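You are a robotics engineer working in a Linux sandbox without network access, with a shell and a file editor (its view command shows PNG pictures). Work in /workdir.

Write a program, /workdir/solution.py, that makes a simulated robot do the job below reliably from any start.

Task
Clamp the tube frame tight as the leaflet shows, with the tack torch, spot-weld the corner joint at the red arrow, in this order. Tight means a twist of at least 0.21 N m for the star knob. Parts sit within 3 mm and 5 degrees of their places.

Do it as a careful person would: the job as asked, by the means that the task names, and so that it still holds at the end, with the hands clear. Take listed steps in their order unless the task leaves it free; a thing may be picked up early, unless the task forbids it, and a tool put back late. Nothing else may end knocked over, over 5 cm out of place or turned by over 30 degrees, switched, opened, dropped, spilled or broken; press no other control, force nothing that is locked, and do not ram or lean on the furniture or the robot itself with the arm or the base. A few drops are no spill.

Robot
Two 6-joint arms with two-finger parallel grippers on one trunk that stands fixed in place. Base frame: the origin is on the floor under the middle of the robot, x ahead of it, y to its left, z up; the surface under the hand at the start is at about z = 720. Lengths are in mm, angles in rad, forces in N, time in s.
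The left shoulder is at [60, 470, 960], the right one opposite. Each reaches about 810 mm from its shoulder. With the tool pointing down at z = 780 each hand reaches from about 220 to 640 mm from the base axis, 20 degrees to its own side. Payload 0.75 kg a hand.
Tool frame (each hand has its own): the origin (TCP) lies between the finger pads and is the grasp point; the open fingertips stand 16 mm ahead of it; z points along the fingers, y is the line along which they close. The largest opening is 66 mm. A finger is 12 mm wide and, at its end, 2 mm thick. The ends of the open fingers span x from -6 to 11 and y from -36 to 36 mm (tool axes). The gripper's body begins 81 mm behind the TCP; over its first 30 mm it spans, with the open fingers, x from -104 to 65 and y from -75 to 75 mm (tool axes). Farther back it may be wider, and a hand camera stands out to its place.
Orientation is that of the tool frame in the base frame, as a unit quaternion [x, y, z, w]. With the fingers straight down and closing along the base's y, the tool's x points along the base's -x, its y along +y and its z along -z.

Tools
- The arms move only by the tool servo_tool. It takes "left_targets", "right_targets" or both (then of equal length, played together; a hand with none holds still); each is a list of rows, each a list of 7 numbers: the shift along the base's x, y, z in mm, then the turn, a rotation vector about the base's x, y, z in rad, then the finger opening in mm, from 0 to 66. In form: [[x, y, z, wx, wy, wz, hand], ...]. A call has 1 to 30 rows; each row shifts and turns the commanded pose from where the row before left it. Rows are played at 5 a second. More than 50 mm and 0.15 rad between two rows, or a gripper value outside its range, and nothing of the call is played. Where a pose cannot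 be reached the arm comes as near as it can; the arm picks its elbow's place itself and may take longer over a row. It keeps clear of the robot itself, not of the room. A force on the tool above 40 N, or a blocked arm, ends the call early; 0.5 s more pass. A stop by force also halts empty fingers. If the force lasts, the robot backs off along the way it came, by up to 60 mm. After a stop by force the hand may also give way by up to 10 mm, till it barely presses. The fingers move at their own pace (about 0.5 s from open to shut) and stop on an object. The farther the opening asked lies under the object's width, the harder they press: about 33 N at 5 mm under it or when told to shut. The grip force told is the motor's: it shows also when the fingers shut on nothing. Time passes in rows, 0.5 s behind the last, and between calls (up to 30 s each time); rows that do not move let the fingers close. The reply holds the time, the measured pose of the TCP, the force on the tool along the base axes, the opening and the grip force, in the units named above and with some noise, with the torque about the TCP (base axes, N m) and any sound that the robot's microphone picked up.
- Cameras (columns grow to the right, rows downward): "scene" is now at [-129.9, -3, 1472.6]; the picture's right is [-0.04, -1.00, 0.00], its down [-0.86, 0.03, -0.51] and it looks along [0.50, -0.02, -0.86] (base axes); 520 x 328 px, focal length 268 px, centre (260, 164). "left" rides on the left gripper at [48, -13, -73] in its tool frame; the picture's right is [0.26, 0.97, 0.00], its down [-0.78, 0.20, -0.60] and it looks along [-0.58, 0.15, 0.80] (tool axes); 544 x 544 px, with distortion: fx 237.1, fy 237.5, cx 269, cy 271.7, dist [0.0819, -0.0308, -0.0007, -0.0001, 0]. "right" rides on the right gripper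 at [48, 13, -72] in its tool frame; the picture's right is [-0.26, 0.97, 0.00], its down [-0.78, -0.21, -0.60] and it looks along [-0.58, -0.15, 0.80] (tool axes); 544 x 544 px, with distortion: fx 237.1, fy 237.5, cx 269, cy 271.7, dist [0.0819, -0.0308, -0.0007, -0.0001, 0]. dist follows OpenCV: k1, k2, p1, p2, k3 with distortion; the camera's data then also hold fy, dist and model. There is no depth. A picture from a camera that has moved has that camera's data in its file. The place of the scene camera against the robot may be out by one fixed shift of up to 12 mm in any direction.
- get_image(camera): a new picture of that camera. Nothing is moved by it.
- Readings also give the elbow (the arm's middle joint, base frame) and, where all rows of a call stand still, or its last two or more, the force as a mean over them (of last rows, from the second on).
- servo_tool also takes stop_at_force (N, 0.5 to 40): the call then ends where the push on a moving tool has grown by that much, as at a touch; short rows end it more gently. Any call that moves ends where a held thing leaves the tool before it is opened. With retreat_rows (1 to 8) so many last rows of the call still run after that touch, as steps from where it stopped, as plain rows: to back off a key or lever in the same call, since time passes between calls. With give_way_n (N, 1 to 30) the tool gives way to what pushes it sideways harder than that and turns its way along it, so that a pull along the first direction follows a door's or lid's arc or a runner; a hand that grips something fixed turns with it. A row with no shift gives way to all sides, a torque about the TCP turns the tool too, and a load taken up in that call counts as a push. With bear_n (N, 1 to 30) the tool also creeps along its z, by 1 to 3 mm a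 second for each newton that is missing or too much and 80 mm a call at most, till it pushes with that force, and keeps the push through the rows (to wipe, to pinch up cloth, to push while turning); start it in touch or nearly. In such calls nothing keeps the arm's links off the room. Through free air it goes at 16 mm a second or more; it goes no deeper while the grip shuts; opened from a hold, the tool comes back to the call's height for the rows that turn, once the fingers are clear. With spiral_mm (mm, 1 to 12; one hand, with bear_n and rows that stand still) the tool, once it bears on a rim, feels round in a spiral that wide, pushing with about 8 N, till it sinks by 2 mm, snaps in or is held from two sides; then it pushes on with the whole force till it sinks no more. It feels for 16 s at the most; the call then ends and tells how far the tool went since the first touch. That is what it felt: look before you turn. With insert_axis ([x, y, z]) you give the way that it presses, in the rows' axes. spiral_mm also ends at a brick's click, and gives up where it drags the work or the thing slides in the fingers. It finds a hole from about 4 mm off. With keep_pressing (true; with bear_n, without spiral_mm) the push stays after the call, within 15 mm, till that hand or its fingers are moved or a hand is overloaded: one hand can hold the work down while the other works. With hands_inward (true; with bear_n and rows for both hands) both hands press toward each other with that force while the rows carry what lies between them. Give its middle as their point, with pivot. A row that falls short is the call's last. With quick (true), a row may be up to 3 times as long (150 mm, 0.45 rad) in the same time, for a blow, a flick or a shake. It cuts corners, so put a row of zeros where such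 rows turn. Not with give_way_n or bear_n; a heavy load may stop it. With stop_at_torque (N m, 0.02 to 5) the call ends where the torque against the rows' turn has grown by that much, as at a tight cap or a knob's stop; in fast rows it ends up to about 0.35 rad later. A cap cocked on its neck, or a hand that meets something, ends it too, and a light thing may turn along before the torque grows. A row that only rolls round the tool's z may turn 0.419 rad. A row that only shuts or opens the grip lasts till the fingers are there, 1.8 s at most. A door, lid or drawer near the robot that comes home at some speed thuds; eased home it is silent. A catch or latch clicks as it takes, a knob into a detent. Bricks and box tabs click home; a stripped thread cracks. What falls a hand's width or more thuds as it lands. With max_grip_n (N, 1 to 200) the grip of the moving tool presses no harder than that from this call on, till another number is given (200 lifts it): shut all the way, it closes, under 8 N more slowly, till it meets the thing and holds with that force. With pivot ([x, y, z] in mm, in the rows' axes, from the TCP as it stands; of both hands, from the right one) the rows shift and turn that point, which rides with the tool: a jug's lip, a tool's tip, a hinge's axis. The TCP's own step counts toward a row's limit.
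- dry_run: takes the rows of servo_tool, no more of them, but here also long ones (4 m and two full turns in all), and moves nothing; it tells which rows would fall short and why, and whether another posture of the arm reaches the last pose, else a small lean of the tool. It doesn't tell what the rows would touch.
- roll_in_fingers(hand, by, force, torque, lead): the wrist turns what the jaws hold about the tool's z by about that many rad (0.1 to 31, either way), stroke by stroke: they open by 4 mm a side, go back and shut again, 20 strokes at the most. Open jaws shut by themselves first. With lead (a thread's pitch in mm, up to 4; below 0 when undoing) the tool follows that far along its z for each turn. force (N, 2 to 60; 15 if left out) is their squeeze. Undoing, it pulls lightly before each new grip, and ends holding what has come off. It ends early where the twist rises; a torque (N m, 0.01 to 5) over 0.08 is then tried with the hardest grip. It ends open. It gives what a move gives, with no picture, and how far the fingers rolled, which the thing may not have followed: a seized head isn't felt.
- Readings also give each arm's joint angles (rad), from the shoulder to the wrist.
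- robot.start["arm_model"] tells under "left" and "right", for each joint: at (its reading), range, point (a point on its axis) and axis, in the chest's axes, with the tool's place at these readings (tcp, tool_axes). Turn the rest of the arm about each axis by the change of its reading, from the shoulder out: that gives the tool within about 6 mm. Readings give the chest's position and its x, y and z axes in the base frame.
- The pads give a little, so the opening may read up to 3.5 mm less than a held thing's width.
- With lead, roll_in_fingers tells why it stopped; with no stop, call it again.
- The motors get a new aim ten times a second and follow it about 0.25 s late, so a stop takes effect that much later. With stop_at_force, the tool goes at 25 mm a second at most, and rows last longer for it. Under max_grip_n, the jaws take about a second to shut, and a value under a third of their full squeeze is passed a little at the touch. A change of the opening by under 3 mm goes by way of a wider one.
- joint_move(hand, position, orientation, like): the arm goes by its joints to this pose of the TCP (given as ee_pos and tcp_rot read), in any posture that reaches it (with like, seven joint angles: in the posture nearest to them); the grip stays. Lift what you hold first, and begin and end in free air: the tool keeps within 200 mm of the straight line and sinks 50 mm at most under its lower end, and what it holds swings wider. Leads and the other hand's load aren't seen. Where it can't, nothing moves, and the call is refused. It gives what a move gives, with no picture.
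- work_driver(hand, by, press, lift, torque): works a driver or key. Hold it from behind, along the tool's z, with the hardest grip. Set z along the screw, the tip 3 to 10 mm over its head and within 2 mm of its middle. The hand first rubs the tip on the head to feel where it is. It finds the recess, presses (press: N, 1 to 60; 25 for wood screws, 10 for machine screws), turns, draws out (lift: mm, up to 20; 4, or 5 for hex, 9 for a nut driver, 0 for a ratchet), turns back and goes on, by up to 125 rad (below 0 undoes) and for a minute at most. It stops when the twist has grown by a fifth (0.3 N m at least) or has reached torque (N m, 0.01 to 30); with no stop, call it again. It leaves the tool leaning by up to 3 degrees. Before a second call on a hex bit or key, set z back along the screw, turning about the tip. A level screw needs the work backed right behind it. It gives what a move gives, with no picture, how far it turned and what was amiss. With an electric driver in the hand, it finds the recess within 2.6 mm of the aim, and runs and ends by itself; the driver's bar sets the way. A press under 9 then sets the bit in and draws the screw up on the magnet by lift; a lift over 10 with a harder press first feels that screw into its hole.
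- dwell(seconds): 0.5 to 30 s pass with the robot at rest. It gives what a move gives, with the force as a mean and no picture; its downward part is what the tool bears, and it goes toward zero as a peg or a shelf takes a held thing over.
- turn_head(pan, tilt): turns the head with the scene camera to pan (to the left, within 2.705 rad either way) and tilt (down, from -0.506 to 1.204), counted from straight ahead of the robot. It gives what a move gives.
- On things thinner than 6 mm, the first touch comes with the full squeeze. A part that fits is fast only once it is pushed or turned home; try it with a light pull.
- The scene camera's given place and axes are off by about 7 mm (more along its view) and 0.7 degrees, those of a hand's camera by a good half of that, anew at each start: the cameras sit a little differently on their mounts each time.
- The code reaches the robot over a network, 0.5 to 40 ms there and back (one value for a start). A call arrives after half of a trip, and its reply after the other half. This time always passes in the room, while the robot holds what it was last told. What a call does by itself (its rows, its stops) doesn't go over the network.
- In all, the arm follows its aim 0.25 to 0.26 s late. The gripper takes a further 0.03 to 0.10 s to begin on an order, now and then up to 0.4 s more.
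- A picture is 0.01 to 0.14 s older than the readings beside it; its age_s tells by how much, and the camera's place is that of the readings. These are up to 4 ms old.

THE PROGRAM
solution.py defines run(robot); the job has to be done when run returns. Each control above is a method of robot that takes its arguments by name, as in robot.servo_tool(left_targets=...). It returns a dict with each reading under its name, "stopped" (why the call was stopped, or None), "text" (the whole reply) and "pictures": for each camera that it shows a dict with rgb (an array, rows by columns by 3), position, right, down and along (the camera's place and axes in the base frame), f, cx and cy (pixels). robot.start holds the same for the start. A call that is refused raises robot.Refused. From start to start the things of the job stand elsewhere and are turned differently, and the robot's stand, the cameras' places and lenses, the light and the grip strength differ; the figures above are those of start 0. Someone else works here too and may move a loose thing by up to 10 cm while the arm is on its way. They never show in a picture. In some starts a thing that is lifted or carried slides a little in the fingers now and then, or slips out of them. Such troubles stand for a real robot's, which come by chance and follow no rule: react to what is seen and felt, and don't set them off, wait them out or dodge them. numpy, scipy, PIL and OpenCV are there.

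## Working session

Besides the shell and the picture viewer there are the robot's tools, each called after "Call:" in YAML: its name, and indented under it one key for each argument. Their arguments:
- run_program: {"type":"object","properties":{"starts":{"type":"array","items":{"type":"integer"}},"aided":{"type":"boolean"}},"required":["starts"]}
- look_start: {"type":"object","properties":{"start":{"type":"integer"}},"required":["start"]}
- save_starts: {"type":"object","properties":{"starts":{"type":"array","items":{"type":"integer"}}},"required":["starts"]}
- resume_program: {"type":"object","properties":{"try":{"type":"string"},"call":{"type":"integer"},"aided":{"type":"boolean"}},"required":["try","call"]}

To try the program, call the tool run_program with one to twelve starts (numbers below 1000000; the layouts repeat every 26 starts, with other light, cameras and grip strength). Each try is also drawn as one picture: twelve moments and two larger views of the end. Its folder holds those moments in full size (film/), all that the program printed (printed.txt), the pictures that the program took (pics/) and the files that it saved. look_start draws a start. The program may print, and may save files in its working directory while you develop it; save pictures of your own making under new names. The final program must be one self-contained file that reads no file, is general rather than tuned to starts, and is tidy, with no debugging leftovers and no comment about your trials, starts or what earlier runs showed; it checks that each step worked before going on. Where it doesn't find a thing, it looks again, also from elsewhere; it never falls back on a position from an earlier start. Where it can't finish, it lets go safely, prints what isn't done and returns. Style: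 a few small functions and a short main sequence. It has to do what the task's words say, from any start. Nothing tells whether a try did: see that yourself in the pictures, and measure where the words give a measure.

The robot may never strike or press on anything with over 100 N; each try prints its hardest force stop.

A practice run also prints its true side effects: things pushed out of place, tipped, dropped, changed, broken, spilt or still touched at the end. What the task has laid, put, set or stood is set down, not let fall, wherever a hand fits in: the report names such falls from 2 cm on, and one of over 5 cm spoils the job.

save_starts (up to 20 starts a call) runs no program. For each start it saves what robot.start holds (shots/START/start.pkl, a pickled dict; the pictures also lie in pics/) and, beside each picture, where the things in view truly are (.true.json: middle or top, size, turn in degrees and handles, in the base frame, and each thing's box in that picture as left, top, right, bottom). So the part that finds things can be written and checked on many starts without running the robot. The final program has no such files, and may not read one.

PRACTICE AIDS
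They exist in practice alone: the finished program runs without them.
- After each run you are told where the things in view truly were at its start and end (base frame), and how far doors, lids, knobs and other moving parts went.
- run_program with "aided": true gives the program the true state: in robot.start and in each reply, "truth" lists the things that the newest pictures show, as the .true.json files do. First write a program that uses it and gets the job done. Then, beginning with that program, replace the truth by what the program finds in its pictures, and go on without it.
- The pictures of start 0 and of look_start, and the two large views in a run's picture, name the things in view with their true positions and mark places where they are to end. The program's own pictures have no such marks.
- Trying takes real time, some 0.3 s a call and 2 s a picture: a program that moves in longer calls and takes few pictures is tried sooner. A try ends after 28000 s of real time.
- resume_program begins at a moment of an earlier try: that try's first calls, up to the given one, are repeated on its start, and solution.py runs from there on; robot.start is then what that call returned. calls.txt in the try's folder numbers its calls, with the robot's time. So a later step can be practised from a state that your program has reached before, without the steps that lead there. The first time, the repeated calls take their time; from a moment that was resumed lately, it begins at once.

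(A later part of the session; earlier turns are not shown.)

```bash
cd /workdir && cat src/c_parts.py src/d_arm.py
```

```text
# ---------------------------------------------------------------- parts

SIZES = {"long tube": (320, 20, 20), "cross tube": (159, 20, 20), "short tube": (79, 20, 20),
         "clamp bar": (320, 25, 10), "star knob": (32, 32, 20),
         "tack torch": (134, 32, 36), "nozzle": (46, 17, 17), "start button": (26, 26, 16)}
COUNTS = {"long tube": 2, "cross tube": 4, "short tube": 6, "clamp bar": 1, "star knob": 2, "tack torch": 1}
HOLE, RING = 5.0, 6.0
BARS = ("clamp bar", "long tube", "cross tube", "short tube")
MAP = np.arange(-290, 340, 2.5), np.arange(-595, 595, 2.5)
NOZZLE = shift(-155.5, 0, -57.5) @ ry(-57 * DEG) @ shift(x=23)
TORCH_ENDS = [span(-130, -65, -7, 7, -11, 8), (NOZZLE @ shift(x=6), np.array([29, 8, 8])), span(65, 110, -9, 9, -9, 9)]
TORCH_HEIGHT, BUTTON_HEIGHT = 90.2, 33.0
BALL = np.array([(a * c, a * s, b) for a, b in circle(16) for c, s in circle(16)[:8]])
ROUNDED = {"tack torch": np.concatenate([corner + 6.5 * BALL for corner in grid((-60.5, 60.5), (-9.5, 9.5), (-11.5, 11.5))]),
           "nozzle": np.array([(x, *r * way) for x, r in ((-23, 6.3), (-12, 8.3), (23, 8.5)) for way in circle(32)])}


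class Part:
    """A part as a box about its middle, with x along its length."""

    def __init__(self, kind, pose):
        self.kind, self.pose, self.half = kind, pose, np.array(SIZES[kind]) / 2
        self.score, self.placed, self.lost = 0.0, False, False
        self.points = np.concatenate([apply(inner, box_points(half, 8)) for inner, half in self.shape])
        if kind == "star knob":
            self.points = self.points[norm(self.points[:, :2], axis=1) < 17.5]

    @property
    def shape(self):
        return [(np.eye(4), self.half), *(TORCH_ENDS if self.kind == "tack torch" else ())]

    @property
    def box(self):
        return self.pose, self.half * ([0.9, 0.9, 1] if self.kind == "star knob" else 1)

    @property
    def boxes(self):
        return [self.box] + carried(self.pose, self.shape[1:])

    @property
    def on_table(self):
        return self.pose[2, 3] - self.half[2] < TABLE + 2.5

    def off(self, pose):
        """How far the lower edges of both ends lie from where they would in that pose, along its axes."""
        ends = self.half * [[-1, 0, -1], [1, 0, -1]]
        return apply(inv(pose) @ self.pose, ends) - ends


def box_points(half, spacing):
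    """Points on the faces of a box."""
    points = grid(*(np.linspace(-h, h, int(2 * h / spacing) + 2) for h in half))
    return points[(abs(points) >= np.array(half) - 1e-6).any(1)]


def distance_to(box, points):
    """Signed distances of points from a box."""
    out = abs(apply(inv(box[0]), points)) - box[1]
    return norm(np.maximum(out, 0), axis=-1) + np.minimum(out.max(-1), 0)


def paint_of(pic, kind):
    """A picture in which parts of this kind are bright: by their metal, colour or brass ring."""
    red, green, blue = cv2.split(pic.rgb)
    if kind == "star knob":
        return red - np.median(((red + 1) / (blue + 1))[(pic.grey > 25) & (pic.hidden == 0)]) * blue
    if kind == "nozzle":
        return 300 * (red - green) / (red + green + 60)
    return {"clamp bar": red - green + 40, "tack torch": blue - red}.get(kind, pic.rgb.min(2))


def rim(x, z, radius, outward):
    return [[(x + radius * u, radius * v, z), (-v, u, 0), (outward * u, outward * v, 0)] for u, v in circle(24)]


def silhouette(points, eye):
    """Edge samples round a convex body as the eye sees it."""
    seen = (points - eye) @ np.linalg.svd(eye[None])[2].T
    hull = points[cv2.convexHull((seen[:, 1:] / seen[:, :1]).astype(np.float32), returnPoints=False)[:, 0]]
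    hull = np.r_[hull, hull[:1]]
    way = np.r_[0, np.cumsum(norm(np.diff(hull, axis=0), axis=1))]
    ring = np.array([np.interp(np.arange(0, way[-1], 2.0), way, column) for column in hull.T]).T
    along = np.roll(ring, -1, 0) - np.roll(ring, 1, 0)
    out = np.cross(along, ring - eye)
    out *= np.sign((out * ring).sum(1, keepdims=True)) / norm(out, axis=1, keepdims=True)
    return np.stack([ring, along / norm(along, axis=1, keepdims=True), out], 1)


def box_edges(part, eye):
    """Edge samples of the top face, its holes and the feet of the faces turned to the eye (in the part's frame),
    the edge that each belongs to, and for each edge how many pixels it may seem to lie off."""
    a, b, c = part.half
    if part.kind == "star knob":
        return np.array(rim(0, c, RING, 1)), np.full(24, 4), np.ones(6)
    if part.kind in ROUNDED:
        edges = silhouette(ROUNDED[part.kind], eye)
        edges = edges[edges[:, 0, 0] < a - 2] if part.kind == "nozzle" else edges
        return edges, np.where(abs(edges[:, 2, 0]) > 0.3, 5, 4), np.full(6, 0.3)
    edges = outline(rectangle(-a, a, -b, b, c), 3.0, 2.5)
    group = np.round(np.arctan2(edges[:, 2, 1], edges[:, 2, 0]) / (np.pi / 2)).astype(int) % 4
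    turned = np.array([eye[0] - a, eye[1] - b, -eye[0] - a, -eye[1] - b])
    side = turned[group] > np.where(group % 2, 6, 25)
    foot = edges[side] - [[0, 0, 2 * c], [0, 0, 0], [0, 0, 1]]
    holes = rim(-100, c, HOLE, -1) + rim(100, c, HOLE, -1) if part.kind == "clamp bar" and norm(eye) < 500 else []
    blur = np.r_[np.where(turned > -2, 1.0, 0.2), 1.0, 1.0]
    return np.array([*edges, *foot, *holes]), np.r_[group, 5 - group[side] % 2, [5] * len(holes)].astype(int), blur


class Outline:
    """The edges of a part as one picture shows them."""

    def __init__(self, pic, part, boxes, ends):
        self.pic, self.view, self.field = pic, inv(pic.pose) @ part.pose, -paint_of(pic, part.kind)
        self.edges, self.group, blur = box_edges(part, inv(self.view)[:3, 3])
        self.blur = blur * min(pic.focal[0] / norm(self.view[:3, 3]) + 0.2, 1.5)
        self.end = np.isin(self.group, (0, 2, 5))
        eye, points = pic.pose[:3, 3], apply(part.pose, self.edges[:, 0])
        blend = behind(eye, eye + 4 * (points - eye), [(pose, half + 4) for pose, half in boxes if "tube" in part.kind])
        self.clear = ~behind(eye, points, boxes) & ~(self.end & {"all": False, "clear": blend, "none": True}[ends])

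    def search(self, x, reach):
        at, self.normal = edge_pixels(self.pic, self.view @ twist(x), self.edges)
        self.found, height = find_steps(self.field, at, self.normal, reach)
        self.shown = self.clear & self.pic.shows(at + 2 * self.normal) & self.pic.shows(at - 2 * self.normal)
        self.weight = np.sqrt(np.clip(height / 40, 0, 1)) * (self.shown & (height > 7))

    def errors(self, x, bias):
        off = self.pic.pixels(apply(self.view @ twist(x), self.edges[:, 0])) - self.found
        return ((off * self.normal).sum(1) - bias[self.group]) * self.weight


def fit_box(pics, part, sigma, reaches, boxes=(), ends="all"):
    """Moves a part, within sigma along and about its own axes, onto its edges in the pictures; of its ends
    "all", "none" or those count that stand "clear" of the boxes behind them.
    Gives the share of its visible edges that were found: that of its sides or of its ends, if less."""
    outlines, x = [Outline(pic, part, boxes, ends) for pic in pics], np.zeros(6 + 6 * len(pics))

    def errors(x):
        return np.concatenate([o.errors(x[:6], bias) for o, bias in zip(outlines, x[6:].reshape(-1, 6))])

    def every(name):
        return np.concatenate([getattr(o, name) for o in outlines])

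    for reach in reaches:
        for o in outlines:
            o.search(x[:6], reach)
        if np.count_nonzero(every("weight")) < 12:
            return 0.0
        x, _ = solve(errors, x, np.r_[sigma, every("blur")], max(reach / 5, 0.4))
    good, shown, end = abs(errors(x)) < 0.9 * every("weight"), every("shown"), every("end")
    part.pose = part.pose @ twist(x[:6])
    part.info = (int((shown & ~end).sum()), int((good & ~end).sum()), int((shown & end).sum()), int((good & end).sum()))  #DBG
    sides, tips = ((good & which).sum() / (shown & which).sum() if (shown & which).sum() > 3 else 0.6 for which in (~end, end))
    return min(sides, 1.4 * tips)


def on_bench(points):
    """Which points lie on the bench, in front of the leaflet and the welder."""
    x, y = points[..., 0], points[..., 1]
    return (x > -285) & (x < np.where(y > 30, 265, 335)) & (abs(y) < 620)


def heights_under(points, supports):
    """The height of the topmost of these level boxes under each point."""
    heights = np.full(len(points), TABLE)
    for pose, half in supports:
        over = (abs(apply(inv(pose), points))[:, :2] <= half[:2]).all(1)
        heights[over] = np.maximum(heights[over], pose[2, 3] + half[2])
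    return heights


def lay(kind, x, y, yaw, supports):
    """A part lying on what is there; it slants if that leaves its middle lower."""
    part = Part(kind, flat(x, y, 0, yaw))
    points = part.points * [0.95, 0.5, 0]
    heights = heights_under(apply(part.pose, points), supports)
    slants = np.arange(-30, 30.1, 0.5) * DEG * (kind != "star knob")
    middles = (heights + np.sin(slants)[:, None] * points[:, 0]).max(1) + abs(slants)
    part.pose = flat(x, y, middles.min(), yaw) @ ry(slants[middles.argmin()]) @ shift(z=part.half[2])
    return part


def paint_map(pic, kind, height, boxes):
    """The bench from above at that height: 1 where the kind's paint shows, -1 where none does,
    and 0 where nothing is seen but one of the boxes or something wide and bright."""
    points, eye = grid(*MAP, [height]), pic.pose[:3, 3]
    pixels, bench = pic.project(points), on_bench(points)
    told = pic.shows(pixels) & bench
    told[told] = ~behind(eye, eye + 2 * (points[told] - eye), [(pose, half + 4) for pose, half in boxes])
    paint = sample(paint_of(pic, kind), pixels)
    paint = told * np.clip(1.4 * (paint / np.percentile(paint[told] if told.any() else 1, 45) - 2), -1, 1)
    paint, bright = (np.float32(values).reshape(len(MAP[0]), -1) for values in (paint, (paint > 0) | ~bench))
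    return paint * (cv2.dilate(cv2.blur(bright, (31, 31)), np.ones((21, 21))) < 0.75)


def guess_bars(pic, kind, height, boxes):
    """Where the picture shows strips as large as this kind's top, the best first: their ends' pixels and their match."""
    length, width, _ = np.array(SIZES[kind]) / 2
    paint, steps = paint_map(pic, kind, height, boxes), np.arange(-(length // 2.5) - 5, length // 2.5 + 6) * 2.5
    best, yaws = np.zeros_like(paint), np.zeros_like(paint)
    for yaw in np.arange(0, np.pi, 6 / length):
        along, aside, _ = abs(apply(rz(-yaw), grid(steps, steps, [0]))).T.reshape(3, len(steps), -1)
        core, beyond = (along < length) & (aside < width - 3), (abs(along - length - 6) < 5) & (aside < width - 3)
        beside = (along < length) & (abs(aside - width - 5) < 3)
        core, beyond, beside = (mask / mask.sum() for mask in (core, beyond, beside))
        fill = cv2.filter2D(np.minimum(paint, 3 * paint), -1, core, borderType=cv2.BORDER_CONSTANT)
        match = (fill > 0.25) * (fill - cv2.filter2D(paint, -1, 0.3 * (beyond + beside), borderType=cv2.BORDER_CONSTANT))
        yaws[match > best], best = yaw, np.maximum(best, match)
    peaks = np.argwhere((best > 0.35) & (best >= cv2.dilate(best, np.ones((9, 9)))))
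    for i, j in sorted(peaks, key=lambda at: -best[tuple(at)])[:12]:
        yield pic.project(apply(flat(MAP[0][i], MAP[1][j], height, yaws[i, j]), [(-length, 0, 0), (length, 0, 0)])), best[i, j]


def lay_under(pic, kind, pixels, height, supports):
    """A part lying so that its top's ends, which are about that high, show at these pixels."""
    heights = np.full((2, 1), height)
    for _ in range(3):
        a, b = pic.on_plane(pixels, heights)
        part = lay(kind, *(a + b)[:2] / 2, np.arctan2(*(b - a)[1::-1]), supports)
        heights = apply(part.pose, part.half * [(-1, 0, 1), (1, 0, 1)])[:, 2:]
    return part


def overlap(a, b):
    return distance_to(a.box, apply(b.pose, box_points(b.half * [1, 0, 0], 8))).min() < 3


def fit_lying(pics, part, boxes, along=12, aside=10, ends="all"):
    """Moves a lying part that may be so many mm off onto its edges, and gives how well it fits.
    Two pictures also tell its height and slant."""
    reach = max(aside * pics[0].focal[0] / norm(part.pose[:3, 3] - pics[0].pose[:3, 3]), 3)
    uneven = 4.0 if len(pics) > 1 else 0.01
    sigma = np.array([along, aside, uneven, 1e-5, uneven / part.half[0], aside / 100])
    return fit_box(pics, part, sigma, (reach, max(reach / 2.5, 2), min(reach / 2, 2)), boxes, ends)


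def find_bars(pics, kind, boxes, supports):
    """The tubes or the bar that the pictures show besides the boxes, the clearest first."""
    found, thick = [], SIZES[kind][2]
    for pic, height in itertools.product(pics, (TABLE + thick, 12 + thick)):
        for pixels, match in guess_bars(pic, kind, height, boxes):
            for part in (lay_under(pic, kind, pixels, start, supports) for start in (height, height + 12)):
                fit = fit_lying(pics, part, boxes, ends="all" if part.on_table else "clear")
                part.score = fit + match - part.pose[2, 3] / 100
                found += [part] if fit > 0.45 and fit + match > 1.2 else []
    parts = []
    for part in sorted(found, key=lambda part: -part.score):
        if not any(overlap(part, other) for other in parts):
            parts.append(part)
    return parts


def find_torch(pic):
    """The torch in its stand, by its blue handle; None if the picture does not show it."""
    for patch in blobs(pic.blueness() > 0.12, 60):
        centre, size, angle = cv2.minAreaRect(pic.on_plane(patch, TORCH_HEIGHT)[:, :2].astype(np.float32))
        torch = Part("tack torch", flat(*centre, TORCH_HEIGHT, wrap((angle + 90 * (size[0] < size[1])) * DEG, np.pi)))
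        if 120 < max(size) < 190 and on_bench(torch.pose[:3, 3]):
            if fit_box([pic], torch, np.array([12, 12, 0.01, 1e-5, 1e-5, 0.1]), (4, 2, 1.5)) > 0.6:
                return torch


def find_button(pic):
    """The green START button; None if the picture does not show it."""
    red, green, blue = cv2.split(pic.rgb)
    for patch in sorted(blobs(green > 1.15 * np.maximum(red, blue) + 8, 5), key=len, reverse=True):
        centre = pic.on_plane(patch, BUTTON_HEIGHT).mean(0)
        if on_bench(centre):
            return Part("start button", shift(*centre))


def find_joint(pic):
    """The top of the frame's corner joint at the red arrow on the plate; None if no arrow shows."""
    points = grid(range(-134, 135, 2), range(-190, 191, 2), [0])
    red = points[sample(paint_of(pic, "nozzle"), pic.project(points)) > 55]
    return np.r_[np.sign(np.median(red[:, :2], 0)) * (80, 150), 20] if len(red) > 30 else None


def find_knobs(pic, centre, radius, supports):
    """The knobs whose brass rings show about a point, the clearest first."""
    steps = np.arange(-radius, radius + 1)
    pixels = pic.project(grid(steps, steps, [0]) + centre).reshape(len(steps), len(steps), 2)
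    brass = np.where(pic.shows(pixels), sample(paint_of(pic, "star knob"), pixels), 0).astype(np.float32)

    def moved(offset):
        return cv2.warpAffine(brass, np.c_[np.eye(2), offset], brass.shape)

    rises = [moved(4.9 * way) - np.maximum(moved(9.2 * way), brass) for way in circle(12)]
    score, knobs = np.partition(rises, 2, axis=0)[2], []
    for patch in blobs(score > 6, 1):
        v, u = patch[score[patch[:, 1], patch[:, 0]].argmax()]
        for height in (TABLE, 0, BLOCK_TOP, 20, 30):
            knob = lay("star knob", *pic.on_plane(pixels[u, v], height + 20)[:2], 0, supports)
            if knob.pose[2, 3] - 10 < height + 1:
                knob.score = score[u, v]
                knobs.append(knob)
                break
    return sorted(knobs, key=lambda knob: -knob.score)


# ---------------------------------------------------------------- arms

UPPER_ARM, BEND, FOREARM, HAND = 305.85, 0.196, 300.0, 199.8
REACH, SHOULDER_END, SWIVEL, OPEN = 598.0, 1.215, 2.8, 66.0
STIFFNESS = np.array([1, 6, 5, 0.6, 1, 0.3])
CALIBRATION_PRIOR = np.array([15] * 3 + [0.02] * 3 + [0.04] * 6 + [4] * 3 + [0.007] * 3)
FINGERTIP = shift(2, 0, 16)
FINGER = np.array([(16, -4, 8, 0, 2), (-35, -27, 30, 3, 23), (-55, -27, 30, 5, 25), (-70, -22, 22, 7, 27)])
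HAND_BODY = np.concatenate([box_points(half, spacing) + centre for centre, half, spacing in (
    ((0, 0, -86), (23, 76, 14), 12), ((53, 0, -81), (11, 22, 11), 8),
    ((-86, 0, -116), (27, 23, 22), 12), ((0, 0, -165), (38, 38, 60), 25))])
HAND_BOXES = [span(-30, 30, -45, 45, -70, 16), span(-113, 64, -76, 76, -140, -70), span(-40, 40, -40, 40, -230, -140)]
FINGER_POINTS = np.array([(x, y, z) for z, x0, x1, y0, y1 in np.array(
    [np.interp(np.arange(-16, 71, 5), -FINGER[:, 0], column) for column in FINGER.T]).T
    for x in np.linspace(x0, x1, int((x1 - x0) / 7) + 2) for y in (y0, y1)])


def finger(side, width):
    """Points on one finger, in the tool's frame."""
    return (FINGER_POINTS + [0, width / 2, 0]) * [1, side, 1]


def hand_points(width):
    return np.concatenate([finger(-1, width), finger(1, width), HAND_BODY])


def wrist_of(pose):
    return pose[:3, 3] - HAND * pose[:3, 2]


def lead(q, way):
    """How far a joint's aim must lie beyond q, against its sag and against its friction on that way."""
    lever = np.sin(q[1] + BEND)
    friction, sag = np.array([1.8, 12.7 + 11 * lever, 7, 1.5, 4, 2.8]), np.array([0, 13.5 + 19 * lever, 9, 0, 0, 0])
    return (way * friction - sag) / 1000


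def line(start, goal, pace):
    """Poses from after one pose straight up to another, `pace` mm apart at most."""
    way, spin = goal[:3, 3] - start[:3, 3], untwist(inv(start) @ goal)[3:]
    count = int(max(norm(way), 200 * norm(spin)) / pace) + 1
    return [shift(*u * way) @ start @ twist([0, 0, 0, *u * spin]) for u in np.arange(1, count + 1) / count]


class Arm:
    """One arm. Its joints stick within a band about their aim, which every move makes up for;
    its true pose differs from the read one by a model that is fitted to views of the jig."""

    def __init__(self, robot, side):
        self.robot, self.side, self.sign = robot, side, -1 if side == "left" else 1
        self.shoulder = np.add(robot.start["arm_model"][side]["point"][1], robot.start["chest position"])
        self.base = self.fitted_base = self.rough_base = np.eye(4)
        self.offsets, self.views, self.push = np.zeros(6), [], 0
        self.mount = self.read_mount = self.nominal_mount()
        self.grip, self.parked = OPEN, False
        self.load = self.hold = self.first_hold = self.way_back = None
        self.note(robot.start)
        self.anchor()

    def nominal_mount(self):
        right, along = np.array([-0.2564 * self.sign, 0.9666, 0]), np.array([-0.5769, -0.153 * self.sign, 0.8024])
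        return frame((48.3, 13 * self.sign, -71.8), right, np.cross(along, right), along)

    def forward(self, q):
        """The tool's pose in the robot's frame as these joint readings tell it."""
        s = self.sign
        return (shift(*self.shoulder) @ rz(s * q[0]) @ ry(q[1] + BEND) @ shift(z=UPPER_ARM) @ ry(q[2] - BEND)
                @ shift(z=FOREARM) @ rz(s * q[3]) @ ry(q[4]) @ rz(s * q[5]) @ shift(z=HAND))

    def backward(self, pose):
        w = wrist_of(pose) - self.shoulder
        fold = np.arccos(np.clip((w @ w - UPPER_ARM ** 2 - FOREARM ** 2) / (2 * UPPER_ARM * FOREARM), -1, 0.98))
        lean = np.arctan2(norm(w[:2]), w[2]) - np.arctan2(FOREARM * np.sin(fold), UPPER_ARM + FOREARM * np.cos(fold))
        heading = np.arctan2(w[1], w[0])
        m = ry(-lean - fold) @ rz(-heading) @ pose
        return np.array([self.sign * heading, lean - BEND, fold + BEND, self.sign * np.arctan2(m[1, 2], m[0, 2]),
                         np.arccos(np.clip(m[2, 2], -1, 1)), self.sign * np.arctan2(m[2, 1], -m[2, 0])])

    def pose_at(self, q):
        return self.base @ self.forward(q + self.offsets)

    def joints_for(self, pose):
        return self.backward(inv(self.base) @ pose) - self.offsets

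    @property
    def pose(self):
        return self.pose_at(self.q)

    @property
    def root(self):
        return apply(self.base, self.shoulder)

    def spare_reach(self, pose, swivel=1.5):
        """By how many mm the arm could reach farther than this pose; below 0 if it cannot take it."""
        distance = norm(wrist_of(pose) - self.root)
        if not 200 < distance < REACH + 4:
            return -1.0
        q = self.joints_for(pose)
        if abs(q[3]) > swivel or not 0.25 < q[4] < 2.1 or abs(q[5]) > 2.92:
            return -1.0
        return min(REACH - distance, REACH - norm(wrist_of(self.forward(q)) - self.shoulder), 450 * (SHOULDER_END - q[1]))

    def rest_pose(self):
        return self.base @ shift(*self.shoulder + [300, -60 * self.sign, -20]) @ DOWN

    def view_of(self, spot, ahead, aside, height, yaw, lean):
        """A pose near a spot, counted along the way from the shoulder to it, and drawn back into reach."""
        heading = flat(*spot, 0, np.arctan2(*(spot - self.root[:2])[::-1]))
        poses = [heading @ shift(ahead - back, aside, height) @ ry(-lean * DEG) @ rz(yaw * DEG) @ DOWN
                 for back in range(0, 400, 10)]
        return next((pose for pose in poses if self.spare_reach(pose) > 12), self.rest_pose())

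    def way_over(self, start, goal, height):
        """Rows of joint values: straight up to that height, over by the joints, and straight down."""
        up, down = (shift(z=max(height - pose[2, 3], 0)) @ pose for pose in (start, goal))
        a, b = self.joints_for(up), self.joints_for(down)
        count = int(max(norm(up[:3, 3] - down[:3, 3]) / 36, abs(b - a).max() / 0.13)) + 2
        shares = np.linspace(0, 1, count + 1)[1:]
        over = [a + (b - a) * (u + u * u * (3 - 2 * u)) / 2 for u in shares]
        rise, sink = ([self.joints_for(pose) for pose in line(*ends, 18)] for ends in ((start, up), (down, goal)))
        return rise + over + sink

    def note(self, reply):
        self.reply, self.width = reply, reply[self.side + "_grip_width"]
        read = shift(*reply[self.side + "_ee_pos"])
        read[:3, :3] = Rotation.from_quat(reply[self.side + "_tcp_rot"]).as_matrix()
        self.q = self.backward(read)
        self.twist = float(np.dot(reply[self.side + "_ft_torque"], read[:3, 2]))
        self.place_load()

    def place_load(self):
        if self.load:
            self.load.pose = self.pose @ self.hold

    def anchor(self, aim=None):
        """Starts afresh from where the arm is; the robot's own aim is known only if it is given."""
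        self.aim, self.aim_known = self.forward(self.q) if aim is None else aim, aim is not None
        self.target, self.farthest, self.way, self.bias = self.q, self.q, np.zeros(6), np.zeros(6)

    def yielding(self, q):
        """The change of the joints' aims that pushes straight down, for each mm that the tool would give."""
        drop = np.array([(self.forward(q) - self.forward(q + step))[2, 3] for step in np.eye(6) / 1000]) * 1000
        return drop / STIFFNESS / (drop @ (drop / STIFFNESS))

    def rows_to(self, q):
        joints = q + self.bias + lead(q, self.way) + self.push * self.yielding(q)
        joints[1:3] = min(joints[1], SHOULDER_END), max(joints[2], BEND + 0.15)
        aim = self.forward(joints)
        step = np.r_[aim[:3, 3] - self.aim[:3, 3], untwist(aim @ inv(self.aim))[3:]]
        count = int(max(norm(step[:3]) / 48, norm(step[3:]) / 0.145)) + 1
        self.aim, self.target = aim, q
        return [[*step / count, self.grip]] * count

    def send(self, rows):
        """Plays rows. Gives True unless they were cut short."""
        for first in range(0, len(rows), 30):
            targets = [[float(v) for v in row] for row in rows[first:first + 30]]
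            self.note(self.robot.servo_tool(**{self.side + "_targets": targets}))
            cut = self.reply["stopped"] or "out of reach" in self.reply["text"]
            if cut:
                log("cut short", self.side, self.reply["stopped"], self.reply["text"].split("\n")[0])  #DBG
                self.anchor()
            if self.load and self.width < 2 * self.load.half[1] - 9:
                part, self.load = self.load, None
                part.lost = True
                raise Again(f"the {part.kind} slipped out")
            if cut:
                return False
        return True

    def rows_along(self, joints):
        rows = []
        for q in joints:
            turned = np.where(abs(q - self.farthest) > 0.0012, np.sign(q - self.farthest), self.way)
            self.farthest = np.where(turned * (q - self.farthest) > 0, q, self.farthest)
            shoulder_turned, self.way = turned[1] != self.way[1], turned
            if shoulder_turned:
                rows += self.rows_to(self.target)
            rows += self.rows_to(q)
        return rows

    def play(self, joints, free=True):
        """Goes through rows of joint values. In free air, what is left of the error is learnt."""
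        self.parked = False
        done = self.send(self.rows_along(joints) + [[0] * 6 + [self.grip]] * free)
        if done and free:
            self.bias = np.clip(self.bias + 0.55 * (self.target - self.q), -0.06, 0.06)
        return done

    def straight(self, goals, pace):
        """Rows of joint values along straight lines through world poses, at `pace` mm a row."""
        poses = [self.pose_at(self.target)]
        for goal in goals:
            poses += line(poses[-1], goal, pace)
        return [self.joints_for(pose) for pose in poses[1:]]

    def go(self, *goals, pace=12.0, free=True):
        return self.play(self.straight(goals, pace), free)

    def settle(self, goal, tolerance, tries=4):
        """Goes to a pose, again and again till the tool is within the tolerances along its own axes.
        Gives False if something holds it far off."""
        for attempt in range(tries):
            self.go(goal)
            error = abs(apply(inv(goal), self.pose[:3, 3]))
            if (error < tolerance).all() or attempt and error.max() > 6:
                break
        return error.max() < 6

    def relax(self):
        """Stops pushing, and stays where it is."""
        self.way, self.farthest = np.zeros(6), self.q
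        self.send(self.rows_to(self.q))

    def set_grip(self, width, rows=4):
        self.grip = float(np.clip(width, 0, OPEN))
        return self.send([[0] * 6 + [self.grip]] * rows)

    def wait(self, seconds):
        self.note(self.robot.dwell(seconds=seconds))

    def jump(self, pose):
        """Moves by the robot's own planner, after which its aim is known."""
        q = self.joints_for(pose)
        aim = self.forward(q + lead(q, 0))
        self.note(self.robot.joint_move(hand=self.side, position=aim[:3, 3].tolist(),
                                        orientation=Rotation.from_matrix(aim[:3, :3]).as_quat().tolist(),
                                        like=np.insert(q, 2, 0).tolist()))
        self.anchor(aim)

    def picture(self):
        pic = Picture(self.robot.get_image(camera=self.side)["pictures"][self.side])
        self.q = self.backward(pic.read @ inv(self.read_mount))
        pic.pose = self.pose @ self.mount
        for side in (-1, 1):
            points = apply(inv(self.mount), finger(side, self.width + 0.7))
            for near in (points[:len(points) // 2], points[len(points) // 3:]):
                hull = cv2.convexHull(pic.pixels(near[near[:, 2] > 5]).round().astype(np.int32))
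                cv2.fillConvexPoly(pic.hidden, hull, 1.0)
        pic.hidden = cv2.dilate(pic.hidden, np.ones((3, 3)))
        return pic

    def calibrate(self, pic, spread):
        """Adds a view of the jig, and fits base, joint offsets and camera mount to all views."""
        def errors(y):
            x = y * CALIBRATION_PRIOR
            self.base, self.offsets = twist(x[:6]) @ self.rough_base, x[6:12]
            self.mount = self.read_mount @ twist(x[12:])
            return np.concatenate([weight @ untwist(inv(pose) @ self.pose_at(q) @ self.mount)
                                   for q, pose, weight in self.views] + [y])

        noise = spread + np.diag([0.5] * 3 + [0.0018] * 3) ** 2
        self.views.append((self.q, pic.pose, np.linalg.cholesky(inv(noise)).T))
        errors(least_squares(errors, np.zeros(18), loss="soft_l1", f_scale=2.0).x)
        self.fitted_base = self.base
```

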